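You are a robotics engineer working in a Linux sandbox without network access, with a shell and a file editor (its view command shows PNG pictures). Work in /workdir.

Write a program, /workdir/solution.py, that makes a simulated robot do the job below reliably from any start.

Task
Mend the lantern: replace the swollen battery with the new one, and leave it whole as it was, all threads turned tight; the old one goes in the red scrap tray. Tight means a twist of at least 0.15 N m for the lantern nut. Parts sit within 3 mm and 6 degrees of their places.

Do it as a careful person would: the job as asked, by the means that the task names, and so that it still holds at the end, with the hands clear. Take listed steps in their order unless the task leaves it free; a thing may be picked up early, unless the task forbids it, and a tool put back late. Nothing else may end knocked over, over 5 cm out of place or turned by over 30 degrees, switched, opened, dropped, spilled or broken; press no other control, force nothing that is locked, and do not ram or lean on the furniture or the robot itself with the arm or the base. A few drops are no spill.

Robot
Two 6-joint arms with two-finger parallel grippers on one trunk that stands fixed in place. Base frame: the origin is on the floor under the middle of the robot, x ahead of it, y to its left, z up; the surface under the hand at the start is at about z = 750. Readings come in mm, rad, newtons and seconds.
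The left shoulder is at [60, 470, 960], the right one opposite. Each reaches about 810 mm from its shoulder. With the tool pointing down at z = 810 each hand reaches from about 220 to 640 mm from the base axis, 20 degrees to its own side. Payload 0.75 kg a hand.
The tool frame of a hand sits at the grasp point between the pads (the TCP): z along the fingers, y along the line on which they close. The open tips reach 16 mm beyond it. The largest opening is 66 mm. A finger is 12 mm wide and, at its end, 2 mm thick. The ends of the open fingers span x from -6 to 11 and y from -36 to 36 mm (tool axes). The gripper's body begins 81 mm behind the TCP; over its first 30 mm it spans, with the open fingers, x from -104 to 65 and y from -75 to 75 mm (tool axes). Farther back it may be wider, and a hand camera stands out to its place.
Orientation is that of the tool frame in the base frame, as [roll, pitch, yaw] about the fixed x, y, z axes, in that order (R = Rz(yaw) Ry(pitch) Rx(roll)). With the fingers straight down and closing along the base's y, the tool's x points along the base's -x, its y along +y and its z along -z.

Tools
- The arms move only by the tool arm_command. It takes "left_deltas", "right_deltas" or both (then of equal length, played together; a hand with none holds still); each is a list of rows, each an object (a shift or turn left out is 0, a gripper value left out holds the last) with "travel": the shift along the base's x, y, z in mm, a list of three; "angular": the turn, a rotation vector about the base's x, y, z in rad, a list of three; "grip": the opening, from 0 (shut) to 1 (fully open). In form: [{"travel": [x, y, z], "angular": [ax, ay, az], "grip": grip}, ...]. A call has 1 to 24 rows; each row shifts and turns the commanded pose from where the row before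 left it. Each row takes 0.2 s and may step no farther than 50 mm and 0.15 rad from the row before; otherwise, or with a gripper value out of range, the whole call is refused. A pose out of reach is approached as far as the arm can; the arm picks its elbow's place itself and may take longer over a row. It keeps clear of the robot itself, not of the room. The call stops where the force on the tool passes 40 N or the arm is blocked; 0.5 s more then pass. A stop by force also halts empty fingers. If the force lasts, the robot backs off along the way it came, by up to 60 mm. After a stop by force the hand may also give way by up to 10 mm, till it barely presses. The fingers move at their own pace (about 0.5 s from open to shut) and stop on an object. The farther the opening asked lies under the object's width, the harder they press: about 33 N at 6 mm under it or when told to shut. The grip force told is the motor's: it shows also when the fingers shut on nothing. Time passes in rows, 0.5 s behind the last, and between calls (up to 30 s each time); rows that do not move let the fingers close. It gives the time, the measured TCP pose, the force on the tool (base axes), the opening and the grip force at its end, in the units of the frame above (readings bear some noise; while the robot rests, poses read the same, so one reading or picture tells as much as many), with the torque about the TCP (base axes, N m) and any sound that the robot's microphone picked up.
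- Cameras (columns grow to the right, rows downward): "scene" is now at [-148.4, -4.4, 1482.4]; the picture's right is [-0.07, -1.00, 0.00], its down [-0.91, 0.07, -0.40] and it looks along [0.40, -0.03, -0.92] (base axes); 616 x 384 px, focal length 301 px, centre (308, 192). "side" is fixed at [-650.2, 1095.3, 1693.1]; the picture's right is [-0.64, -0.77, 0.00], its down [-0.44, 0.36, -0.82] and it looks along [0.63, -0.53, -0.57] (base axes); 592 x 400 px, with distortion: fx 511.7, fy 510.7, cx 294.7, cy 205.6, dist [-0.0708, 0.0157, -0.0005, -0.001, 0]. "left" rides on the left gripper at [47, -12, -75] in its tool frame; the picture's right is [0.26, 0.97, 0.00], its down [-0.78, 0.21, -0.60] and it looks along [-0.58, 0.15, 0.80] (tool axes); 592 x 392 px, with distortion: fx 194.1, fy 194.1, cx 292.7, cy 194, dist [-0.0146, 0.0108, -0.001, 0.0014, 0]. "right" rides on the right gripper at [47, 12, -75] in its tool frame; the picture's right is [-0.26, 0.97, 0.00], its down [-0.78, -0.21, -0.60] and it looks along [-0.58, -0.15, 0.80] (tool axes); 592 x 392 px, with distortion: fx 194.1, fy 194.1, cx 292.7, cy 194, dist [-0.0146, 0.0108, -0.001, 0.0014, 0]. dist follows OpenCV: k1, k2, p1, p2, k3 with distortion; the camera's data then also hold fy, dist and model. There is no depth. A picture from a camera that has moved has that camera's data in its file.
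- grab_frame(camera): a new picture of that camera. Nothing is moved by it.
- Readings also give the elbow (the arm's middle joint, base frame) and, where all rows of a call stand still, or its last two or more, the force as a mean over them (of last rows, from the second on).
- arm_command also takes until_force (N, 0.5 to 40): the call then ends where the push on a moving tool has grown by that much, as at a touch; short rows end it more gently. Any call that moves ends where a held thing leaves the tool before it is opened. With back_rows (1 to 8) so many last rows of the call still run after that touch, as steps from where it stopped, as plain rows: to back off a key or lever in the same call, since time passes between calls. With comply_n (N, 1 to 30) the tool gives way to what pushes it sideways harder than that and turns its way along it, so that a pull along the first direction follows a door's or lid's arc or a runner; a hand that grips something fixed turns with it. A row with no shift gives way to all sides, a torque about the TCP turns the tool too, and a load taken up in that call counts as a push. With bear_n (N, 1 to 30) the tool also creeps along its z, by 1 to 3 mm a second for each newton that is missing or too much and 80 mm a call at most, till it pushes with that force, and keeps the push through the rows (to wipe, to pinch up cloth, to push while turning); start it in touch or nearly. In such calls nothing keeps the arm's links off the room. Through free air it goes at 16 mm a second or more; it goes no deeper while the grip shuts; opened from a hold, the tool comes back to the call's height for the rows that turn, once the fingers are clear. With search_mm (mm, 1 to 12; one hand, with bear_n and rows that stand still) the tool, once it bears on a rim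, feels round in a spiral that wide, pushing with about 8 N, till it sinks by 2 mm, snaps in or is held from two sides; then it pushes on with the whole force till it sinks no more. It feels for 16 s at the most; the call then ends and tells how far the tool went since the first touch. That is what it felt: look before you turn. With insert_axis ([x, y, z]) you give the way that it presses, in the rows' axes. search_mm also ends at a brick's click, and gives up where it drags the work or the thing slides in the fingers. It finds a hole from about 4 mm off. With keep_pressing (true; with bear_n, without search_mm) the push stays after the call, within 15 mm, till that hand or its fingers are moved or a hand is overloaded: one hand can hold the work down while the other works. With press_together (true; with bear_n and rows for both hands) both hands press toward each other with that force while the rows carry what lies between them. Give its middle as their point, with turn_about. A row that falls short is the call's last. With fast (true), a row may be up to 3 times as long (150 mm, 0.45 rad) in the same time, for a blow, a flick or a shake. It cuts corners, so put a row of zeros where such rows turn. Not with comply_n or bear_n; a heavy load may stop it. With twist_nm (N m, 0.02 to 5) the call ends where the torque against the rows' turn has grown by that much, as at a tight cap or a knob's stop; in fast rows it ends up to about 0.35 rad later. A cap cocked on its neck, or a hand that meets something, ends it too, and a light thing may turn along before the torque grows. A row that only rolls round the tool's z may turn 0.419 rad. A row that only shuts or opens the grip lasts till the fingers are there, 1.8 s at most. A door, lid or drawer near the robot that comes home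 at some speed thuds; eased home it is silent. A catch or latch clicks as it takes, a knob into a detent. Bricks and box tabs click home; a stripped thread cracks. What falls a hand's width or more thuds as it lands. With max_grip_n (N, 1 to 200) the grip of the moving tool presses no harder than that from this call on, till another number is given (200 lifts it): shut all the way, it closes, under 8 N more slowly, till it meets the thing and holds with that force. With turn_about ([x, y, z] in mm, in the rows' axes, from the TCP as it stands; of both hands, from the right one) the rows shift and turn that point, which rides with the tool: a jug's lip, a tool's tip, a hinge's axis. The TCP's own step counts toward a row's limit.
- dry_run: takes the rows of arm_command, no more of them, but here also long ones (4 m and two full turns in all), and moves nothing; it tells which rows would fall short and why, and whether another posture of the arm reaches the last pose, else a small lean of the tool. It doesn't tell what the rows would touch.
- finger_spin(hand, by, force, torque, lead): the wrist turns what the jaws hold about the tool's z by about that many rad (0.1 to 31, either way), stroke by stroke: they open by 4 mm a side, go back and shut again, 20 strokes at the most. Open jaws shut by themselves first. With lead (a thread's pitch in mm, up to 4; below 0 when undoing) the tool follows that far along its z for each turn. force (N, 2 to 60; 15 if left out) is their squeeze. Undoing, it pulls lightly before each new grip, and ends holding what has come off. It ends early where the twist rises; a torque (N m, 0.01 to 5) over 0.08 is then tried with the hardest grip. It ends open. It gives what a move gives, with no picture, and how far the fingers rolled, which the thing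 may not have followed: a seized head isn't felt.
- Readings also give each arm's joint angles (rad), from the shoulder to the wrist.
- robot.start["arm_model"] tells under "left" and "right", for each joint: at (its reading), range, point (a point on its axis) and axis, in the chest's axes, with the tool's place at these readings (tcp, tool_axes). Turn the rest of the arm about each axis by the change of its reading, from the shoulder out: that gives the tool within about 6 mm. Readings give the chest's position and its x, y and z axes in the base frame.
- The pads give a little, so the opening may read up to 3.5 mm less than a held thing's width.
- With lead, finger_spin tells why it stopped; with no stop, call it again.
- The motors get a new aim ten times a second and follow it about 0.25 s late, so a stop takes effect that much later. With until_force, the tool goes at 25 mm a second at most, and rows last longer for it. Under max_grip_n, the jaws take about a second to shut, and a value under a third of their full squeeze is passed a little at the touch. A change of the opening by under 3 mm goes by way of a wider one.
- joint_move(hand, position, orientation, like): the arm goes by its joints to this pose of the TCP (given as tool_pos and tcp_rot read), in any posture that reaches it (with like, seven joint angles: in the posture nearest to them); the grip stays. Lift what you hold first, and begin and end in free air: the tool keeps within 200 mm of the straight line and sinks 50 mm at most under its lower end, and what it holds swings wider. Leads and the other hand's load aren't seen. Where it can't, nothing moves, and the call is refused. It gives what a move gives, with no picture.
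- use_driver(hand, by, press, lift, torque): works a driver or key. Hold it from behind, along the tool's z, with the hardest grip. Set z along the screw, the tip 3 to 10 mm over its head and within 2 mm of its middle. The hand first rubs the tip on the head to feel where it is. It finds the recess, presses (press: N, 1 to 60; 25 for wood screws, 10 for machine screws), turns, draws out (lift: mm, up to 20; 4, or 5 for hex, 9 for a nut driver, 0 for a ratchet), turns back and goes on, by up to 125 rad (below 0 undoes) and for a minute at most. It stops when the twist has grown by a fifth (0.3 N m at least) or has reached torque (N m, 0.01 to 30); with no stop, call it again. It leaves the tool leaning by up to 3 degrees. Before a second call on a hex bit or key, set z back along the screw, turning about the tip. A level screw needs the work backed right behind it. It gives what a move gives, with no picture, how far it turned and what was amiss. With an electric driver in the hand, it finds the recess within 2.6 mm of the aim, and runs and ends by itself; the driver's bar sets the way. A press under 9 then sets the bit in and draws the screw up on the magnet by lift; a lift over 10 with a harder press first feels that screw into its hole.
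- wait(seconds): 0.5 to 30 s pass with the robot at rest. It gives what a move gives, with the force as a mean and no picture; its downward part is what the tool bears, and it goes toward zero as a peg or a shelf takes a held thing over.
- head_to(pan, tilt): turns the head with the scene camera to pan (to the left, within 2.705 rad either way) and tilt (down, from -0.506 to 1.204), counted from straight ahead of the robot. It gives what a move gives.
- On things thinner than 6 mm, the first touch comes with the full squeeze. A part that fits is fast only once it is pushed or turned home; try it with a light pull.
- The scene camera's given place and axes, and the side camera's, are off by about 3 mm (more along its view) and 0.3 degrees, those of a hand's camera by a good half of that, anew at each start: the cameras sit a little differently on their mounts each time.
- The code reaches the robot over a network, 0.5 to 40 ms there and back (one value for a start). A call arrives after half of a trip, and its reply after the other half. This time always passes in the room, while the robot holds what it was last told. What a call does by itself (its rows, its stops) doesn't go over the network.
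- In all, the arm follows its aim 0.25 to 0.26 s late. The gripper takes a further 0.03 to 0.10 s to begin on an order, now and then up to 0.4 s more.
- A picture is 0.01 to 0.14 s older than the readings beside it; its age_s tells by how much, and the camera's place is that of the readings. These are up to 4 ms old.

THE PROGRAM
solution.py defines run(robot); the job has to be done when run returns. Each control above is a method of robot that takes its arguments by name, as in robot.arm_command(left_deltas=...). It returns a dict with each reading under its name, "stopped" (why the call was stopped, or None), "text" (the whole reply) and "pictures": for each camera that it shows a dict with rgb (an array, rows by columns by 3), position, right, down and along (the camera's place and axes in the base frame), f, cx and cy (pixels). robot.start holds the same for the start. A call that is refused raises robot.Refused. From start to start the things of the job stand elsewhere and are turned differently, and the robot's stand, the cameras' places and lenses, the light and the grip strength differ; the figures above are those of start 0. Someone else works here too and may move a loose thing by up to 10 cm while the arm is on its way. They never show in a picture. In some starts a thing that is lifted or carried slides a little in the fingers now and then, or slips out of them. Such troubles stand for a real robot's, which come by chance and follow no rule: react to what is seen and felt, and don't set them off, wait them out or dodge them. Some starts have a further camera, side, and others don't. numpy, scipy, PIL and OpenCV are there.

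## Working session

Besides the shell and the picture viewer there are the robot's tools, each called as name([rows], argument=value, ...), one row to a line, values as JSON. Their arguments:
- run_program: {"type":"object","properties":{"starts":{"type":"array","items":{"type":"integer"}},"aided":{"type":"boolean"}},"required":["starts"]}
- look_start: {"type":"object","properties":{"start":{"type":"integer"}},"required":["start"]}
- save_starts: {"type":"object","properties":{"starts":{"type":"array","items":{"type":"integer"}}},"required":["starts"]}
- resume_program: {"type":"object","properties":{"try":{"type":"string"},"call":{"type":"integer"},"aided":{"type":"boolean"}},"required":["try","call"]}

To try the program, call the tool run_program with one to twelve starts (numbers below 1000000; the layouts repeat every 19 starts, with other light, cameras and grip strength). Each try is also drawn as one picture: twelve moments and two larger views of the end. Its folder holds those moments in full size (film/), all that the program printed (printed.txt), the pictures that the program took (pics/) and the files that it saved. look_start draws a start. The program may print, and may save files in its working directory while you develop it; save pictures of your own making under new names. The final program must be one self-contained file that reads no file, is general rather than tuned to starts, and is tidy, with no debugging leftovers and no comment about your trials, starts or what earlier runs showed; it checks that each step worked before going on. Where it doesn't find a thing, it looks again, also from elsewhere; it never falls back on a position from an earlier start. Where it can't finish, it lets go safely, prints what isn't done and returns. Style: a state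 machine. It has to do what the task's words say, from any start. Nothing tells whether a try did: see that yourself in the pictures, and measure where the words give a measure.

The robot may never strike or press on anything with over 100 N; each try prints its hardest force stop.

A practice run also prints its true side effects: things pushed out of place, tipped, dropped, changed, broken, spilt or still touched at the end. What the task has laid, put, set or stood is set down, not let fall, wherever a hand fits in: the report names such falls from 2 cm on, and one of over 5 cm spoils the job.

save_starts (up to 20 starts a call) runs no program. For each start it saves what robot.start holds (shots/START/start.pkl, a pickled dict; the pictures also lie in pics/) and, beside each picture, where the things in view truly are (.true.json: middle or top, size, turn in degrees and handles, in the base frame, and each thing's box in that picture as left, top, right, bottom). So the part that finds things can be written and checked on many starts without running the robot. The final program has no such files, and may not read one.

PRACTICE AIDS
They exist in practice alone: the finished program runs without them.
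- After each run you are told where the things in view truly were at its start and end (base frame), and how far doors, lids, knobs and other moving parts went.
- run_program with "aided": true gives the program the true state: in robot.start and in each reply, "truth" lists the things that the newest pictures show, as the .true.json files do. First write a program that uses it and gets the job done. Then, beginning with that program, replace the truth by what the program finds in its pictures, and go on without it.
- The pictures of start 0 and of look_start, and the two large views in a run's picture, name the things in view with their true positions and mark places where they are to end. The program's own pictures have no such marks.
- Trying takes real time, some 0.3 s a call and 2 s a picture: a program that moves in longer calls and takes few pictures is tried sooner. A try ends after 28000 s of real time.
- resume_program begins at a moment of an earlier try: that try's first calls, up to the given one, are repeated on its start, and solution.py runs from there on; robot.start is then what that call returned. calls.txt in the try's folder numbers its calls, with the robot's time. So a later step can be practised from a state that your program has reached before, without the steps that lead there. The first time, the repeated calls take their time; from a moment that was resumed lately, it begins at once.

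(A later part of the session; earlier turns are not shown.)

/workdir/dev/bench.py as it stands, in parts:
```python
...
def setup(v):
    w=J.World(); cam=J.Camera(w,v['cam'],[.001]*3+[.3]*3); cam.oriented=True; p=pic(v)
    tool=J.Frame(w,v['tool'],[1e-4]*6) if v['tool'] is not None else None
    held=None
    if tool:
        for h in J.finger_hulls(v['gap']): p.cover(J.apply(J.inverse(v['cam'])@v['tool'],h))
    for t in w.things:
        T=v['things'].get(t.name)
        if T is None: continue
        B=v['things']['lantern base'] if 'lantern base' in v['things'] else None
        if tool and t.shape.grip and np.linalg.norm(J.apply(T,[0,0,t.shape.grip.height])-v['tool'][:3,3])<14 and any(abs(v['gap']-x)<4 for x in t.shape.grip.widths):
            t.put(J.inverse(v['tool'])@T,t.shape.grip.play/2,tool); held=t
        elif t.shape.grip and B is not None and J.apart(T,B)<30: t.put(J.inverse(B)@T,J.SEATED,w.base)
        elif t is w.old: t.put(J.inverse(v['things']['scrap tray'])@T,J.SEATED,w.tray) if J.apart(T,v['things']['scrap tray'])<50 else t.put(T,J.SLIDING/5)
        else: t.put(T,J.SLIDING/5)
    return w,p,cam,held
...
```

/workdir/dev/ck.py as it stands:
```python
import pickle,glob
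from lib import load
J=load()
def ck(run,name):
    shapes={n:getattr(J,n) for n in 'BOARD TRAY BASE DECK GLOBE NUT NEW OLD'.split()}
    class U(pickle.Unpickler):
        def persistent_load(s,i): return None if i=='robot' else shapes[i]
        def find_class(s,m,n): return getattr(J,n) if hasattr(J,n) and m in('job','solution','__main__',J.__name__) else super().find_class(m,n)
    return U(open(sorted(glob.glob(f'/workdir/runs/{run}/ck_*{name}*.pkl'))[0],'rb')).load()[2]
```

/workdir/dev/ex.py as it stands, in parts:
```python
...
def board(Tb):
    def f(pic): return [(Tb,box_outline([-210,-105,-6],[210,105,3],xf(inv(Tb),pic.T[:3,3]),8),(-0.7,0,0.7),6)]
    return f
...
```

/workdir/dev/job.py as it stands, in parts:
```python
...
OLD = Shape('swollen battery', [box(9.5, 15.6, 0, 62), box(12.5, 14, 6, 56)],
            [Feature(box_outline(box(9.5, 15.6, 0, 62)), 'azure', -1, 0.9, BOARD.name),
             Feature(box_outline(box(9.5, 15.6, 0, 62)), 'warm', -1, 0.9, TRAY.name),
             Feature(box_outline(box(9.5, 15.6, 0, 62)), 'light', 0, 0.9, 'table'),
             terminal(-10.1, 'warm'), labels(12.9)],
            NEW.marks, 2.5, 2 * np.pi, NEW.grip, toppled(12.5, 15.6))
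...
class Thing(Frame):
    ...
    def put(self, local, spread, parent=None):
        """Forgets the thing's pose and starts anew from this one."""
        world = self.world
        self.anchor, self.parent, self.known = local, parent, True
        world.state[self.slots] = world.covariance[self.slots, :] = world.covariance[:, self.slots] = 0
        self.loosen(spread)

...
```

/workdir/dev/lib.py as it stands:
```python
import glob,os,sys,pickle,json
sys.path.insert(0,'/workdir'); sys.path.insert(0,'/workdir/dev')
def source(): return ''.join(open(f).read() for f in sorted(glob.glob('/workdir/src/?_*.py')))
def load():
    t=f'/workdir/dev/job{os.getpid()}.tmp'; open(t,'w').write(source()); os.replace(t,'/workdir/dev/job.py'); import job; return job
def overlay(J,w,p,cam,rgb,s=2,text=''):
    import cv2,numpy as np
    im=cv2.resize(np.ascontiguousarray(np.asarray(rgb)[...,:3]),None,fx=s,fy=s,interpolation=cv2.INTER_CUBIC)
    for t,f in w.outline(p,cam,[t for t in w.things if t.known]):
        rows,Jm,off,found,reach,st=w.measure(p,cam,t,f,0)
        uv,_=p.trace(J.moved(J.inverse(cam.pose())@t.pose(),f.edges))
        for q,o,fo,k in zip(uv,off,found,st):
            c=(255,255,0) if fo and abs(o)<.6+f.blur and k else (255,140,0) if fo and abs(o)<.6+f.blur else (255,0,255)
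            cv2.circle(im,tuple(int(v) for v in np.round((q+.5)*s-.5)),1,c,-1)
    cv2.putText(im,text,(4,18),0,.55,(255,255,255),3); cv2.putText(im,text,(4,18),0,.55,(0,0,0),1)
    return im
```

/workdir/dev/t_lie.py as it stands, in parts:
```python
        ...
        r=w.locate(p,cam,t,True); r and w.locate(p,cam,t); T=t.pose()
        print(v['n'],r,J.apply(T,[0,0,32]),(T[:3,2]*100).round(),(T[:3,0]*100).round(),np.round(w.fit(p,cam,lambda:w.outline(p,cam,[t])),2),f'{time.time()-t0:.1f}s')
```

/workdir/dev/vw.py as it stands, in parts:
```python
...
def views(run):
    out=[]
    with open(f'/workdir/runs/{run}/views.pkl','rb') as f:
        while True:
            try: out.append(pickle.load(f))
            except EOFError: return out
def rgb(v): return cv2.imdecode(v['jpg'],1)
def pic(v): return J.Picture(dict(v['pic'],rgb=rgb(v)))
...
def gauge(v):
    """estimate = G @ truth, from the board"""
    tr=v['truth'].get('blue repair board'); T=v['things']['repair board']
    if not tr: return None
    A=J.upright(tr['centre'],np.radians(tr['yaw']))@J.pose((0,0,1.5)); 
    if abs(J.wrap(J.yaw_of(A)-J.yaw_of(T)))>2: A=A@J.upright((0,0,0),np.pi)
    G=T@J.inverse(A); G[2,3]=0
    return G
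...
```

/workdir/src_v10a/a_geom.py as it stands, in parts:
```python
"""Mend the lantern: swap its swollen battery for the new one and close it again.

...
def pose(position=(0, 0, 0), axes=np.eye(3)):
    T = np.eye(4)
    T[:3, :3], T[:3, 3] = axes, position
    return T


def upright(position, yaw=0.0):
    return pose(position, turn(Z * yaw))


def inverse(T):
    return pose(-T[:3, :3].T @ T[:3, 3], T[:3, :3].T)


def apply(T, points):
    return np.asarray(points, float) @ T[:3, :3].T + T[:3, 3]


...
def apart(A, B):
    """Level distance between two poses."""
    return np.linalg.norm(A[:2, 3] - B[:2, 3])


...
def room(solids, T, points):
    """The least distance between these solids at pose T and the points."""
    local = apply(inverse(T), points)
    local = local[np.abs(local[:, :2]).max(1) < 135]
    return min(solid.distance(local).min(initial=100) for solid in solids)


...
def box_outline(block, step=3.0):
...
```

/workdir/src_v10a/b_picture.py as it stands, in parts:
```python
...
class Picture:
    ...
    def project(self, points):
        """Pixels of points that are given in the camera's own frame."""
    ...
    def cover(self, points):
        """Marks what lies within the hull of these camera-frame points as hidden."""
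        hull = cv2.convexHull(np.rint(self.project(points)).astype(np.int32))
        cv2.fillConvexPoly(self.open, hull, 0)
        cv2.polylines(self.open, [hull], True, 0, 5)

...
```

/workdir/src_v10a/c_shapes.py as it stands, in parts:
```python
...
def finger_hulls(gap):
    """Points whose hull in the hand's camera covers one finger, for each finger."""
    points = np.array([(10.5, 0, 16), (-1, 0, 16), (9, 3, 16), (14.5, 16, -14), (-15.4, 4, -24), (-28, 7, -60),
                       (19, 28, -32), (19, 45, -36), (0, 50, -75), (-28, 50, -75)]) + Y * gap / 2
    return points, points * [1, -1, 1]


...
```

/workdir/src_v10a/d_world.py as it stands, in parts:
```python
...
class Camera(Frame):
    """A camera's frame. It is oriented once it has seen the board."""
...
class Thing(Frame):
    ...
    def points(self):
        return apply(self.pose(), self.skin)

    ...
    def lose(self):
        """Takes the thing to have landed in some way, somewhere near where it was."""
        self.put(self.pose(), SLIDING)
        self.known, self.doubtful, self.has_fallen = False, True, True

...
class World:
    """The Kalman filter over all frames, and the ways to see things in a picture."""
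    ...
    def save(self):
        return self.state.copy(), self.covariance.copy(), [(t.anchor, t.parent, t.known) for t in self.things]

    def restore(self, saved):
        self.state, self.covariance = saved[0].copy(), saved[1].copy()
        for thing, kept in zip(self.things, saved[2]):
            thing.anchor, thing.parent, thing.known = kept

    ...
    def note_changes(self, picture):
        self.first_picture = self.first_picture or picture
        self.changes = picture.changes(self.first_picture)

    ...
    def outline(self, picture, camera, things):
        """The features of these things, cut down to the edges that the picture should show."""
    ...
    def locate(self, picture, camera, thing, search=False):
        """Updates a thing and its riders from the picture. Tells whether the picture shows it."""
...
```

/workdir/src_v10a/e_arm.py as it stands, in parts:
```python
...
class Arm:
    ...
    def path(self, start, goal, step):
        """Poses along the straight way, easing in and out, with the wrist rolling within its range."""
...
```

View /workdir/v/a.png

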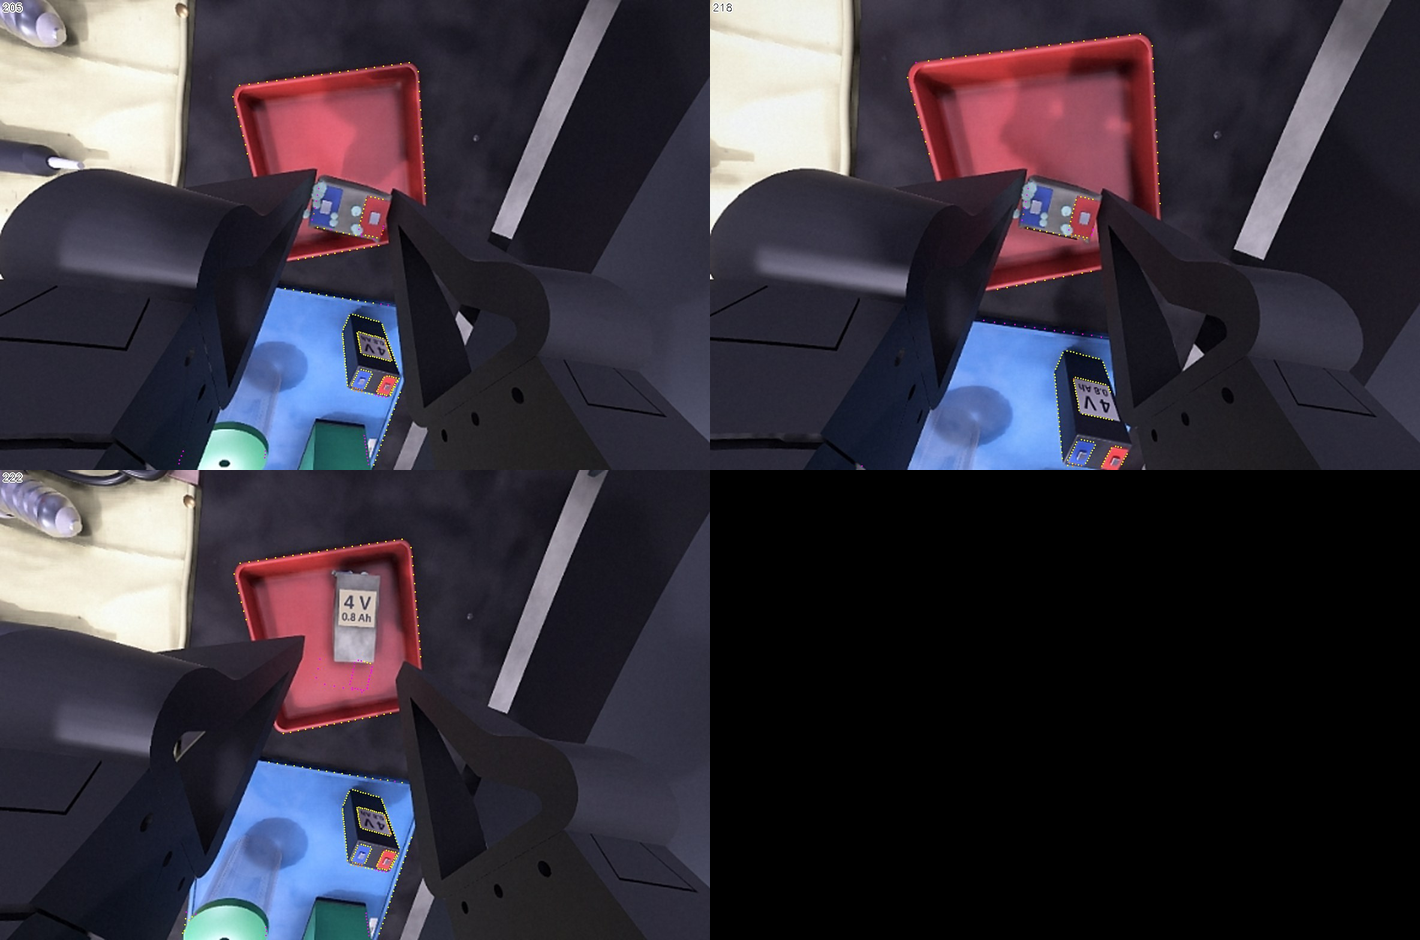

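```bash
cd /workdir/dev; cat > t_53.py <<'E'
import sys,time
from vw import *
from ck import ck
np.set_printoptions(linewidth=200,suppress=True,precision=2)
run='035_start53'; V={v['n']:v for v in views(run)}
for n in map(int,sys.argv[1:]):
    v=V[n]; job=ck(run,'scrap'); w=job.world
    for t in w.things:
        if t.name in v['things'] and t is not w.board: t.put(v['things'][t.name],J.SLIDING/3)
    w.board.put(v['things']['repair board'],J.SLIDING/30)
    w.old.put(J.upright((340,60,900)),J.SLIDING); w.old.lose()
    cam=J.Camera(w,v['cam'],[.001]*3+[.3]*3); p=pic(v)
    w.note_changes(pic(V[218]))
    if v['tool'] is not None:
        for h in J.finger_hulls(v['gap']): p.cover(J.apply(J.inverse(v['cam'])@v['tool'],h))
    f=w.fit
    def fit(*a):
        r=f(*a); T=w.old.pose(); print('   fit',J.apply(T,[0,0,31]),T[2,:3].round(1),np.round(r,2),'room',[round(J.room(o.shape.solids,o.pose(),w.old.points()),1) for o in (w.new,)]); return r
    w.fit=fit
    hr=w.has_room; tw=w.is_twin
    rej=[]
    w.has_room=lambda t,T,l:(hr(t,T,l) or rej.append(('room',J.apply(T,[0,0,31]),T[2,:3].round(1))))
    w.is_twin=lambda p,c,t,T:(tw(p,c,t,T) and not rej.append(('twin',J.apply(T,[0,0,31]),T[2,:3].round(1))))
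    t0=time.time(); print(n,w.locate(p,cam,w.old,True),'truth',v['truth'].get('swollen battery',{}).get('centre'),f'{time.time()-t0:.1f}s'); print('  rejected',len(rej)); [print('     ',*r) for r in rej[:8]]
E
OMP_NUM_THREADS=1 python t_53.py 228 243 298
```

```text
   fit [515.69 157.74 766.9 ] [-0. -1.  0.] [ 0.5 51. ] room [np.float64(100.0)]
   fit [516.12 145.5  765.33] [-0.  1. -0.] [  0.52 100.  ] room [np.float64(100.0)]
   fit [511.12 144.49 762.57] [-1.  0.  0.] [ 0.21 73.  ] room [np.float64(100.0)]
   fit [518.84 125.95 767.22] [0. 1. 0.] [ 0.41 82.  ] room [np.float64(100.0)]
   fit [516.12 145.5  765.33] [ 0. -1. -0.] [  0.52 100.  ] room [np.float64(100.0)]
   fit [515.69 157.74 766.9 ] [0. 1. 0.] [ 0.5 51. ] room [np.float64(100.0)]
   fit [500.23  -0.51 762.36] [ 1. -0.  0.] [  0.27 115.  ] room [np.float64(100.0)]
   fit [501.96   8.3  762.36] [-1. -0.  0.] [  0.27 114.  ] room [np.float64(100.0)]
228 False truth [303.0, -9.0, 773.0] 13.5s
  rejected 0
   fit [503.35  33.19 761.97] [-1. -0.  0.] [  0.36 110.  ] room [np.float64(100.0)]
   fit [498.94  54.09 763.32] [1. 0. 0.] [ 0.38 95.  ] room [np.float64(100.0)]
   fit [498.84  29.18 761.91] [ 1.  0. -0.] [  0.41 108.  ] room [np.float64(100.0)]
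   fit [503.35  33.19 761.97] [1. 0. 0.] [  0.36 110.  ] room [np.float64(100.0)]
   fit [501.14  41.42 762.41] [ 1.  0. -0.] [  0.35 110.  ] room [np.float64(100.0)]
   fit [311.   -10.63 773.07] [-0. -1.  0.] [ 0.57 42.  ] room [np.float64(-3.9)]
   fit [500.59  55.15 762.82] [-1.  0. -0.] [  0.35 107.  ] room [np.float64(100.0)]
   fit [502.85  49.31 763.1 ] [1. 0. 0.] [  0.19 124.  ] room [np.float64(100.0)]
243 False truth [303.0, -9.0, 773.0] 9.8s
  rejected 11
      room [338.14 -15.98 787.  ] [0. 0. 1.]
      room [337.3  -12.45 787.  ] [0. 0. 1.]
      room [336.64 -14.29 787.  ] [0. 0. 1.]
      room [339.8  -14.95 787.  ] [0. 0. 1.]
      room [339.8  -12.45 787.  ] [0. 0. 1.]
      room [340.09 -10.51 787.  ] [0. 0. 1.]
      room [337.3  -14.95 787.  ] [0. 0. 1.]
      room [322.5 -10.  771.6] [ 0. -1.  0.]
   fit [312.58 -11.58 773.04] [0. 1. 0.] [ 0.52 44.  ] room [np.float64(-5.2)]
   fit [307.01  -9.39 774.61] [-0.  1.  0.] [ 0.5 44. ] room [np.float64(0.7)]
   fit [307.68 -12.44 768.19] [ 1. -0. -0.] [  0.31 101.  ] room [np.float64(-4.3)]
   fit [502.86   1.98 763.24] [-1. -0. -0.] [  0.25 112.  ] room [np.float64(100.0)]
298 False truth [303.0, -9.0, 773.0] 8.8s
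  rejected 57
      room [338.14 -15.98 787.  ] [0. 0. 1.]
      room [337.3  -14.95 787.  ] [0. 0. 1.]
      room [336.64 -16.79 787.  ] [0. 0. 1.]
      room [336.64 -14.29 787.  ] [0. 0. 1.]
      room [337.3  -12.45 787.  ] [0. 0. 1.]
      room [339.8  -14.95 787.  ] [0. 0. 1.]
      room [320.72  -8.52 787.  ] [0. 0. 1.]
      room [335.64 -15.98 787.  ] [0. 0. 1.]
```

```bash
cd /workdir/dev; ls -t *.py | head -30; head -50 $(grep -l "lose()" t_*.py | grep -v "t_53\|t_311") | cut -c1-220; grep -l "tilt90" ../runs/*/log.txt
```

```text
job.py
t_53.py
t_311.py
t_fuzz.py
t_f2.py
ck.py
t_peer.py
hooks.py
t_true.py
t_tight.py
mkl.py
t_tint.py
t_dbg.py
t_off.py
t_chg.py
crop.py
lib.py
t_plan2.py
t_body2.py
t_body.py
mkq.py
final.py
t_lie.py
bv.py
benchr.py
bench.py
t1.py
rp2.py
jres.py
jall.py
==> t_dbg.py <==
import sys
from vw import *
np.set_printoptions(linewidth=200,suppress=True,precision=0)
run,n,key=sys.argv[1].split(':'); V=views(run); heads=[v for v in V if v['tool'] is None]
same=[v for v in heads if v['n']>=int(n) and np.allclose(v['pic']['along'],heads[0]['pic']['along'],atol=.02)][0]
for v in [v for v in V if v['n'] in map(int,sys.argv[2:])]:
    w=J.World(); cam=J.Camera(w,v['cam'],[.001]*3+[.5]*3); cam.oriented=True; t=getattr(w,key)
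    for o in w.things:
        if o.name in v['things'] and o is not t: o.put(v['things'][o.name],np.zeros(6))
    last=[u for u in V if u['n']<same['n'] and t.name in u['things']][-1]
    t.put(last['things'][t.name],np.zeros(6)); t.lose(); w.note_changes(pic(heads[0])); w.note_changes(pic(same)); p=pic(v); tr=v['truth'].get(t.name)
    print(v['n'],'lost at',t.pose()[:3,3],tr and (tr['centre'],tr['tilt']))
    for g in w.guesses(p,cam,t):
        sv=w.save(); t.put(g,J.ASKEW if g[2,2]<.5 else J.SLIDING*[1,1,2,*[t.shape.grain/3]*3]); s,c=w.fit(p,cam,lambda: w.outline(p,cam,[t])); print('   ',J.apply(g,[0,0,8 if key=='nut' else 32]),(g[:3,2]*10).round(),f'{
    print()

==> t_lie.py <==
from bench import *
import time
np.set_printoptions(linewidth=200,suppress=True,precision=1)
for v in views('017_start17'):
    if 309<=v['n']<=348 or v['n'] in (12,286,288):
        w,p,cam,held=setup(v); t=w.new; t.lose(); t0=time.time()
        r=w.locate(p,cam,t,True); r and w.locate(p,cam,t); T=t.pose()
        print(v['n'],r,J.apply(T,[0,0,32]),(T[:3,2]*100).round(),(T[:3,0]*100).round(),np.round(w.fit(p,cam,lambda:w.outline(p,cam,[t])),2),f'{time.time()-t0:.1f}s')

==> t_off.py <==
"""t_off.py run:n:thing ... search for a lost thing in saved views (the first head view is the reference)"""
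import sys,time
from vw import *
from tools import sheet
from lib import overlay
np.set_printoptions(linewidth=200,suppress=True,precision=0)
ims=[]
for a in sys.argv[1:]:
    run,n,key=a.split(':'); V=views(run); heads=[v for v in V if v['tool'] is None]
    same=[v for v in heads if v['n']>=int(n) and np.allclose(v['pic']['along'],heads[0]['pic']['along'],atol=.02)][0]
    out=[]
    for v in [v for v in [v for v in V if v['n']>=same['n']][:9] if v['tool'] is not None or v['n']>same['n']+2 or v is same]:
        w=J.World(); cam=J.Camera(w,v['cam'],[.001]*3+[.5]*3); cam.oriented=True; t=getattr(w,key)
        for o in w.things:
            if o.name in v['things'] and o is not t: o.put(v['things'][o.name],np.zeros(6))
        last=[u for u in V if u['n']<same['n'] and t.name in u['things']][-1]
        t.put(last['things'][t.name],np.zeros(6)); t.lose()
        if len(a.split(':'))==3 and '42' in run: getattr(w,'new' if key=='old' else 'old').known=False
        w.note_changes(pic(heads[0])); w.note_changes(pic(same)); p=pic(v)
        if v['gap'] is not None:
            for h in J.finger_hulls(v['gap']): p.cover(J.apply(J.inverse(v['cam'])@v['tool'],h))
        t0=time.time(); ok=w.locate(p,cam,t,True); tr=v['truth'].get(t.name); h=32 if 'batt' in t.name else 8 if 'nut' in t.name else 36
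        out.append(f"{v['n']}{'h' if v['tool'] is None else ''}:"+(f"{J.apply(t.pose(),[0,0,h])-tr['centre'] if tr else 'FALSE?'}{'L' if t.lies() else ''}" if ok else '-' if tr else 'unseen')+f'({time.time()-t0:.0f}s)')
        if v is same:
            im=rgb(v).copy(); im[~w.changes]//=3; ims.append(im[40:330,100:520])
    print(a,*out,flush=True)
sheet(ims,3,'/workdir/v/a.png',s=1)
../runs/027_start42/log.txt
../runs/027_start47/log.txt
../runs/029_start26/log.txt
../runs/029_start30/log.txt
../runs/029_start36/log.txt
../runs/029_start42/log.txt
../runs/030_start47/log.txt
../runs/035_start190/log.txt
../runs/035_start196/log.txt
../runs/035_start53/log.txt
```

```bash
cd /workdir/dev; cat > t_53b.py <<'E'
import sys,time
from vw import *
from ck import ck
from lib import overlay
np.set_printoptions(linewidth=200,suppress=True,precision=2)
run='035_start53'; V={v['n']:v for v in views(run)}; ims=[]
for n in map(int,sys.argv[1:]):
    v=V[n]; w=J.World()
    for t in w.things:
        if t.name in v['things'] and t is not w.old: t.put(v['things'][t.name],np.zeros(6))
    cam=J.Camera(w,v['cam'],[.001]*3+[.3]*3); p=pic(v); tr=v['truth']['swollen battery']; print(tr)
    best=None
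    for yaw in np.arange(0,6.3,.2):
      for k in (1,3):
        T=J.upright((308,-10.5,756),yaw)@J.OLD.falls[k][0]; w.old.has_fallen=True; sv=w.save(); w.old.put(T,J.ASKEW)
        r=w.fit(p,cam,lambda:w.outline(p,cam,[w.old]))
        if not best or r[0]>best[0][0]: best=r,w.save()
        w.restore(sv)
    w.restore(best[1]); print(n,best[0],J.apply(w.old.pose(),[0,0,31]),w.old.pose()[:3,2])
    c=p.project(J.apply(J.inverse(v['cam'])@w.old.pose(),[0,0,31])).astype(int)*6
    ims.append(np.pad(overlay(J,w,p,cam,rgb(v),6),((300,300),(300,300),(0,0)))[c[1]:c[1]+600,c[0]:c[0]+600])
    w.note_changes(pic([u for u in V.values() if u['tool'] is None][0])); w.note_changes(pic(V[218]))
im=rgb(V[218]).copy(); im[~w.changes]//=3
cv2.imwrite('/workdir/v/a.png',np.vstack([np.hstack(ims),cv2.resize(im[100:260,130:450],(600*len(ims),300*len(ims)))])[...,::-1])
E
OMP_NUM_THREADS=1 python t_53b.py 228 243 236
```

```text
{'name': 'swollen battery', 'centre': [303.0, -9.0, 773.0], 'size': [22.0, 34.0, 64.0], 'yaw': -16.0, 'tilt': 90, 'foot_top_z': [756.0, 790.0]}
228 (np.float64(0.4883720930232558), 43) [307.48 -10.33 774.54] [0.29 0.96 0.02]
{'name': 'swollen battery', 'centre': [303.0, -9.0, 773.0], 'size': [22.0, 34.0, 64.0], 'yaw': -16.0, 'tilt': 90, 'foot_top_z': [756.0, 790.0]}
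243 (np.float64(0.627906976744186), 43) [307.2   -9.15 774.18] [0.23 0.97 0.01]
{'name': 'swollen battery', 'centre': [303.0, -9.0, 773.0], 'size': [22.0, 34.0, 64.0], 'yaw': -16.0, 'tilt': 90, 'foot_top_z': [756.0, 790.0]}
236 (np.float64(0.4090909090909091), 44) [306.63 -10.3  772.92] [0.3  0.96 0.  ]
```

View /workdir/v/a.png

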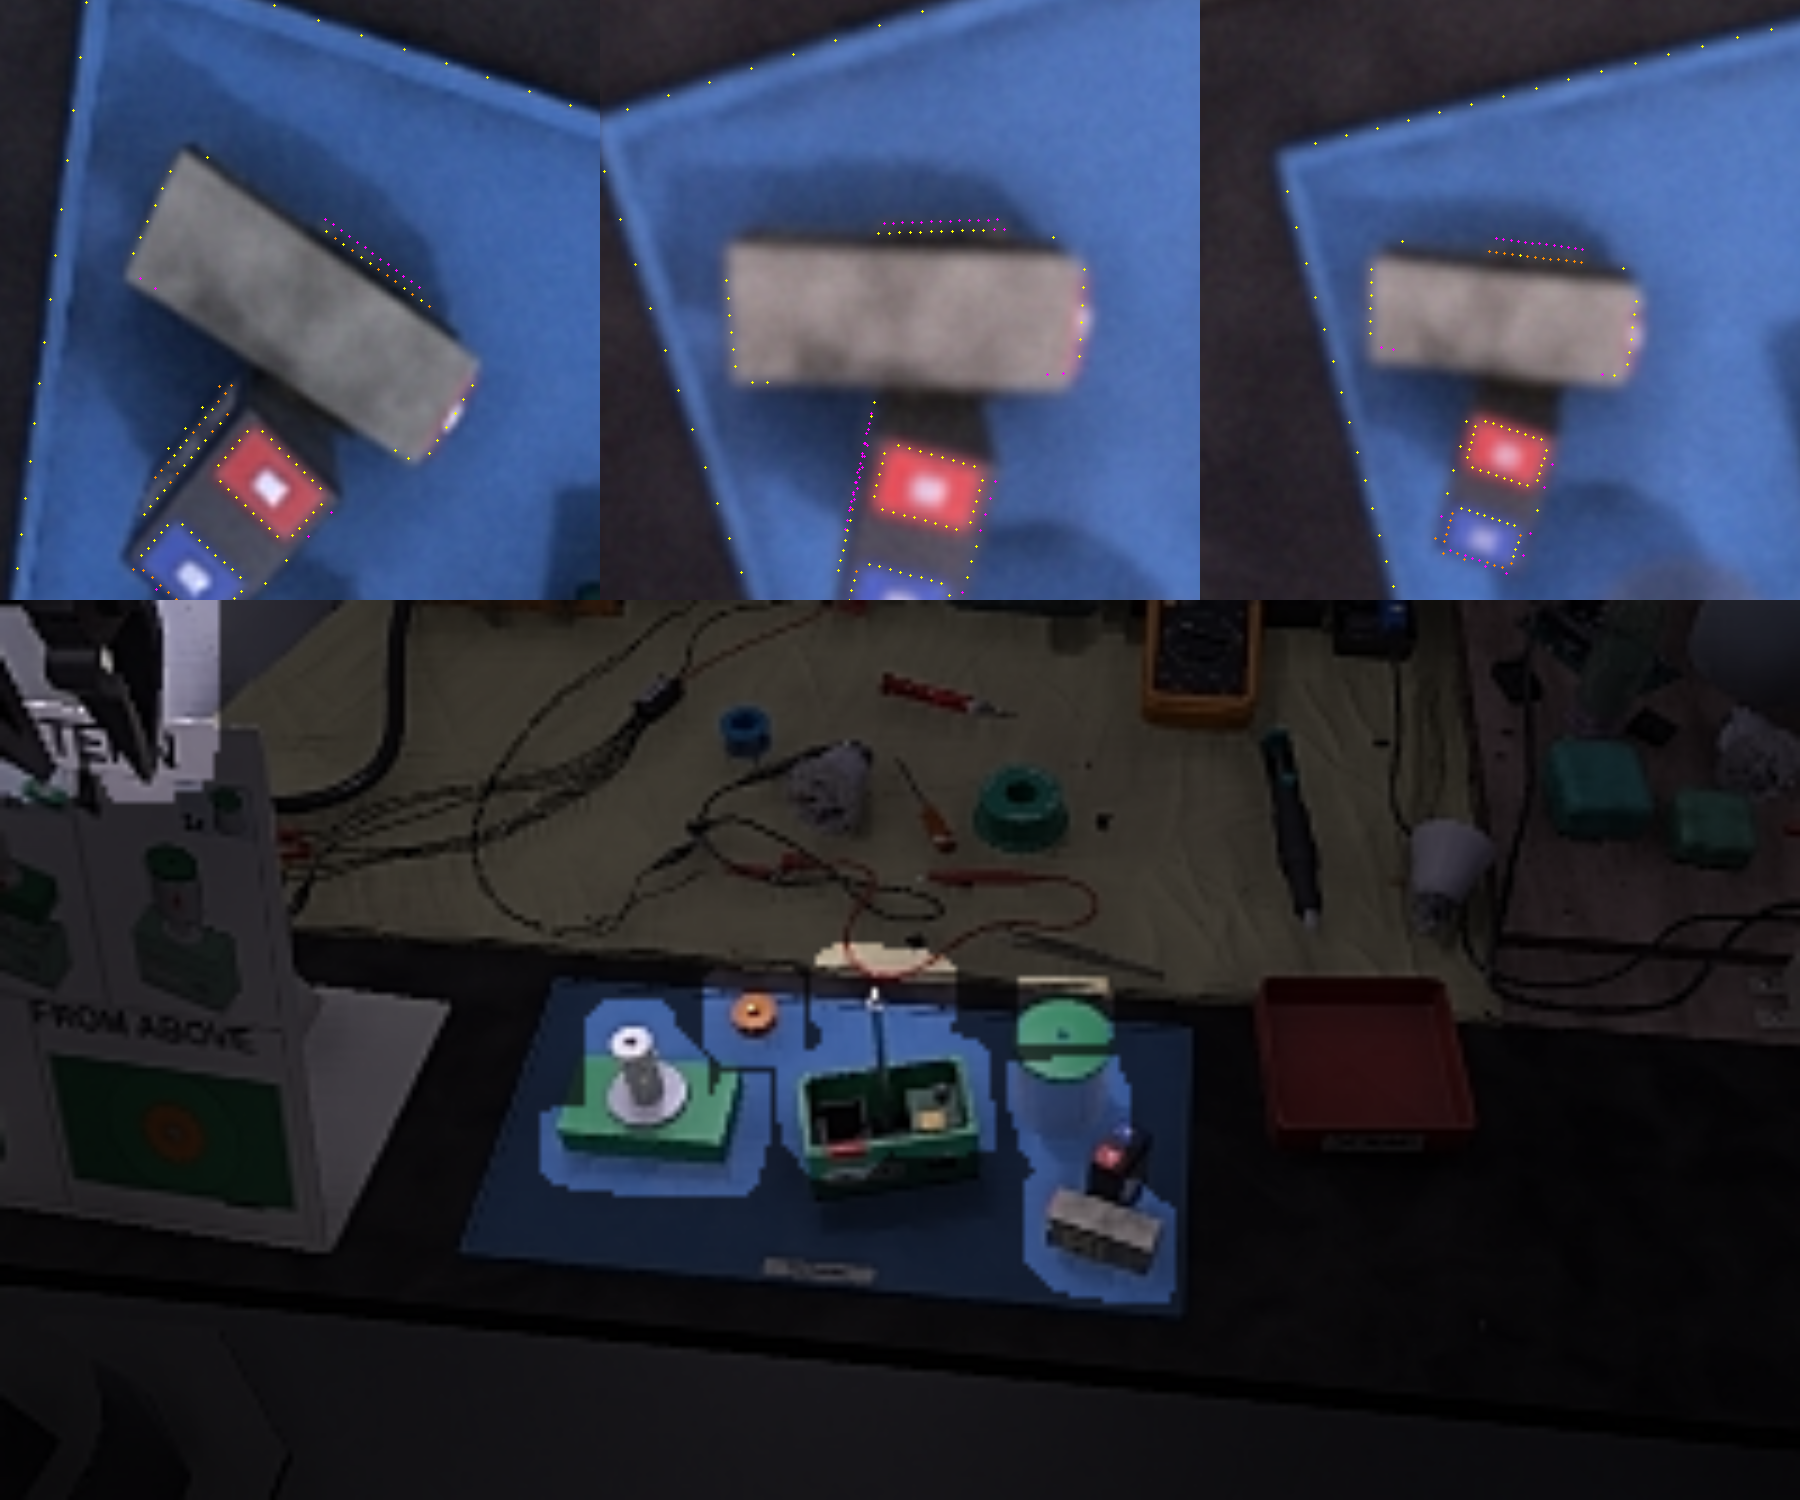

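```bash
cd /workdir/dev; cat bench.py | head -40; cat > t_old.py <<'E'
import sys,time,glob,os,collections
from vw import *
np.set_printoptions(linewidth=200,suppress=True,precision=2)
F=J.Feature
def variant(hx,hy,bulge):
    o=J.box_outline(J.box(hx,hy,0,62))
    return J.OLD._replace(solids=[J.box(hx,hy,0,62),bulge],features=[F(o,'azure',-1,.9,J.BOARD.name),F(o,'warm',-1,.9,J.TRAY.name),F(o,'light',0,.9,'table'),*J.OLD.features[3:]])
VAR=dict(A=J.OLD,B=variant(9.5,15.6,J.box(12.5,12,25,50)),C=variant(10.6,16.6,J.box(12.5,12,25,50)),D=variant(10.1,16.1,J.box(12.5,12,25,50)))
res=collections.defaultdict(list)
runs=[os.path.basename(r) for p in sys.argv[1:] for r in sorted(glob.glob(f'/workdir/runs/{p}*'))]
for run in runs:
    V=views(run); k=0
    for v in V:
        tr=v['truth'].get('swollen battery')
        if v['tool'] is None or not tr or 'centre' not in tr or 'swollen battery' not in v['things']: continue
        T=v['things']['swollen battery']; G=gauge(v)
        if G is None: continue
        c=J.apply(G,tr['centre'])
        if np.linalg.norm(J.apply(T,[0,0,32])-c)>9: continue
        held=v['gap']<36 and np.linalg.norm(v['tool'][:3,3]-c)<50
        kind='held' if held else 'lying' if T[2,2]<.5 else 'lantern' if J.apart(T,v['things']['lantern base'])<40 else 'tray' if J.apart(T,v['things']['scrap tray'])<50 else 'free'
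        if kind=='tray' or np.linalg.norm(v['cam'][:3,3]-c)>330: continue
        p=pic(v)
        for h in J.finger_hulls(v['gap']): p.cover(J.apply(J.inverse(v['cam'])@v['tool'],h))
        row=[]
        for name,shape in VAR.items():
            w=J.World(); w.old.shape=shape; cam=J.Camera(w,v['cam'],[0]*6)
            for t in w.things:
                if t.name in v['things']: t.put(v['things'][t.name],np.zeros(6))
            w.old.put(T,J.GRIPPED if held else J.ASKEW if kind=='lying' else J.SLIDING)
            s,n=w.fit(p,cam,lambda:w.outline(p,cam,[w.old])); row.append((s,n,*(J.apply(w.old.pose(),[0,0,32])-J.apply(T,[0,0,32])),*(J.apply(w.old.pose(),[0,0,32])-c)))
        if row[0][1]>15: res[kind].append(row)
for kind,r in res.items():
    r=np.array(r); print(kind,len(r))
    for i,name in enumerate(VAR): print('  ',name,'share',np.percentile(r[:,i,0],[5,25,50]),'count',np.median(r[:,i,1]),'off est',np.percentile(np.linalg.norm(r[:,i,2:5],axis=1),[50,90]),'off true',np.percentile(np.linalg.norm(r[:,i,5:8],axis=1),[50,90]))
E
OMP_NUM_THREADS=1 timeout 400 python t_old.py 033 035_start19 035_start311 029 030
```

```text
"""scores of things at their right poses (pos) and after fits from wrong poses (neg)"""
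import sys,glob,os
from vw import *
def setup(v):
    w=J.World(); cam=J.Camera(w,v['cam'],[.001]*3+[.3]*3); cam.oriented=True; p=pic(v)
    tool=J.Frame(w,v['tool'],[1e-4]*6) if v['tool'] is not None else None
    held=None
    if tool:
        for h in J.finger_hulls(v['gap']): p.cover(J.apply(J.inverse(v['cam'])@v['tool'],h))
    for t in w.things:
        T=v['things'].get(t.name)
        if T is None: continue
        B=v['things']['lantern base'] if 'lantern base' in v['things'] else None
        if tool and t.shape.grip and np.linalg.norm(J.apply(T,[0,0,t.shape.grip.height])-v['tool'][:3,3])<14 and any(abs(v['gap']-x)<4 for x in t.shape.grip.widths):
            t.put(J.inverse(v['tool'])@T,t.shape.grip.play/2,tool); held=t
        elif t.shape.grip and B is not None and J.apart(T,B)<30: t.put(J.inverse(B)@T,J.SEATED,w.base)
        elif t is w.old: t.put(J.inverse(v['things']['scrap tray'])@T,J.SEATED,w.tray) if J.apart(T,v['things']['scrap tray'])<50 else t.put(T,J.SLIDING/5)
        else: t.put(T,J.SLIDING/5)
    return w,p,cam,held
def right(v,t):
    """is the estimate right, as far as the truth tells"""
    tr=v['truth'].get({'scrap tray':'red scrap tray'}.get(t.name,t.name)); G=gauge(v)
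    if not tr or G is None or 'centre' not in tr: return None
    return np.linalg.norm(J.apply(t.pose(),[0,0,H[t.name.split()[-1]]])-J.apply(G,tr['centre']))<5
if __name__=='__main__':
    rng=np.random.default_rng(0); out=[]
    for run in sys.argv[2:]:
        for k,v in enumerate(views(run)):
            w,p,cam,held=setup(v)
            for t in ([held] if held else [])+[t for t in w.things[1:] if t.known and not t.parent]:
                ok=right(v,t); s=w.save()
                if ok is not False:
                    sh,n=w.fit(p,cam,lambda:w.outline(p,cam,t.family())); w.restore(s)
                    if n: out.append(dict(run=run,n=v['n'],name=t.name,held=t is held,pos=True,share=sh,count=n,inview=w.in_view(p,cam,t),ok=ok,head=v['tool'] is None))
                    if n and k%4==0 and t is not held:
                        a=rng.uniform(0,7); T=J.upright(t.pose()[:3,3]+rng.uniform(30,90)*np.array([np.cos(a),np.sin(a),0]),J.yaw_of(t.pose())+rng.normal()*.3)
                        if w.has_room(t,T,0) and (t is w.tray or w.on_board(T[:3,3],20)):
                            t.put(T,J.SLIDING/5); s2=w.save(); iv=w.in_view(p,cam,t)
                            sh,n=w.fit(p,cam,lambda:w.outline(p,cam,t.family())); w.restore(s2)
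                            if n:
lantern 77
   A share [0.62 0.64 0.85] count 39.0 off est [0.07 0.21] off true [0.79 1.13]
   B share [0.62 0.64 0.85] count 39.0 off est [0.07 0.21] off true [0.79 1.13]
   C share [0.62 0.64 0.85] count 39.0 off est [0.07 0.21] off true [0.79 1.13]
   D share [0.62 0.64 0.85] count 39.0 off est [0.07 0.21] off true [0.79 1.13]
held 159
   A share [0.59 0.74 0.79] count 111.0 off est [0.13 0.44] off true [1.19 5.31]
   B share [0.59 0.73 0.79] count 111.0 off est [0.13 0.52] off true [1.18 5.22]
   C share [0.57 0.64 0.69] count 111.0 off est [0.35 0.99] off true [1.29 5.41]
   D share [0.65 0.76 0.81] count 112.0 off est [0.38 0.95] off true [1.26 5.09]
free 113
   A share [0.67 0.76 0.79] count 100.0 off est [0.07 0.24] off true [0.66 1.56]
   B share [0.7  0.74 0.78] count 109.0 off est [0.08 0.24] off true [0.67 1.55]
   C share [0.63 0.65 0.69] count 111.0 off est [0.09 0.29] off true [0.66 1.54]
   D share [0.69 0.76 0.79] count 111.0 off est [0.09 0.25] off true [0.66 1.55]
lying 50
   A share [0.78 0.87 0.91] count 59.5 off est [1.54 2.3 ] off true [1.36 3.26]
   B share [0.77 0.85 0.91] count 62.0 off est [1.47 2.33] off true [1.41 3.4 ]
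   C share [0.78 0.88 0.91] count 63.0 off est [1.27 2.47] off true [1.75 2.78]
   D share [0.78 0.9  0.92] count 64.0 off est [1.31 2.26] off true [1.45 2.27]
```

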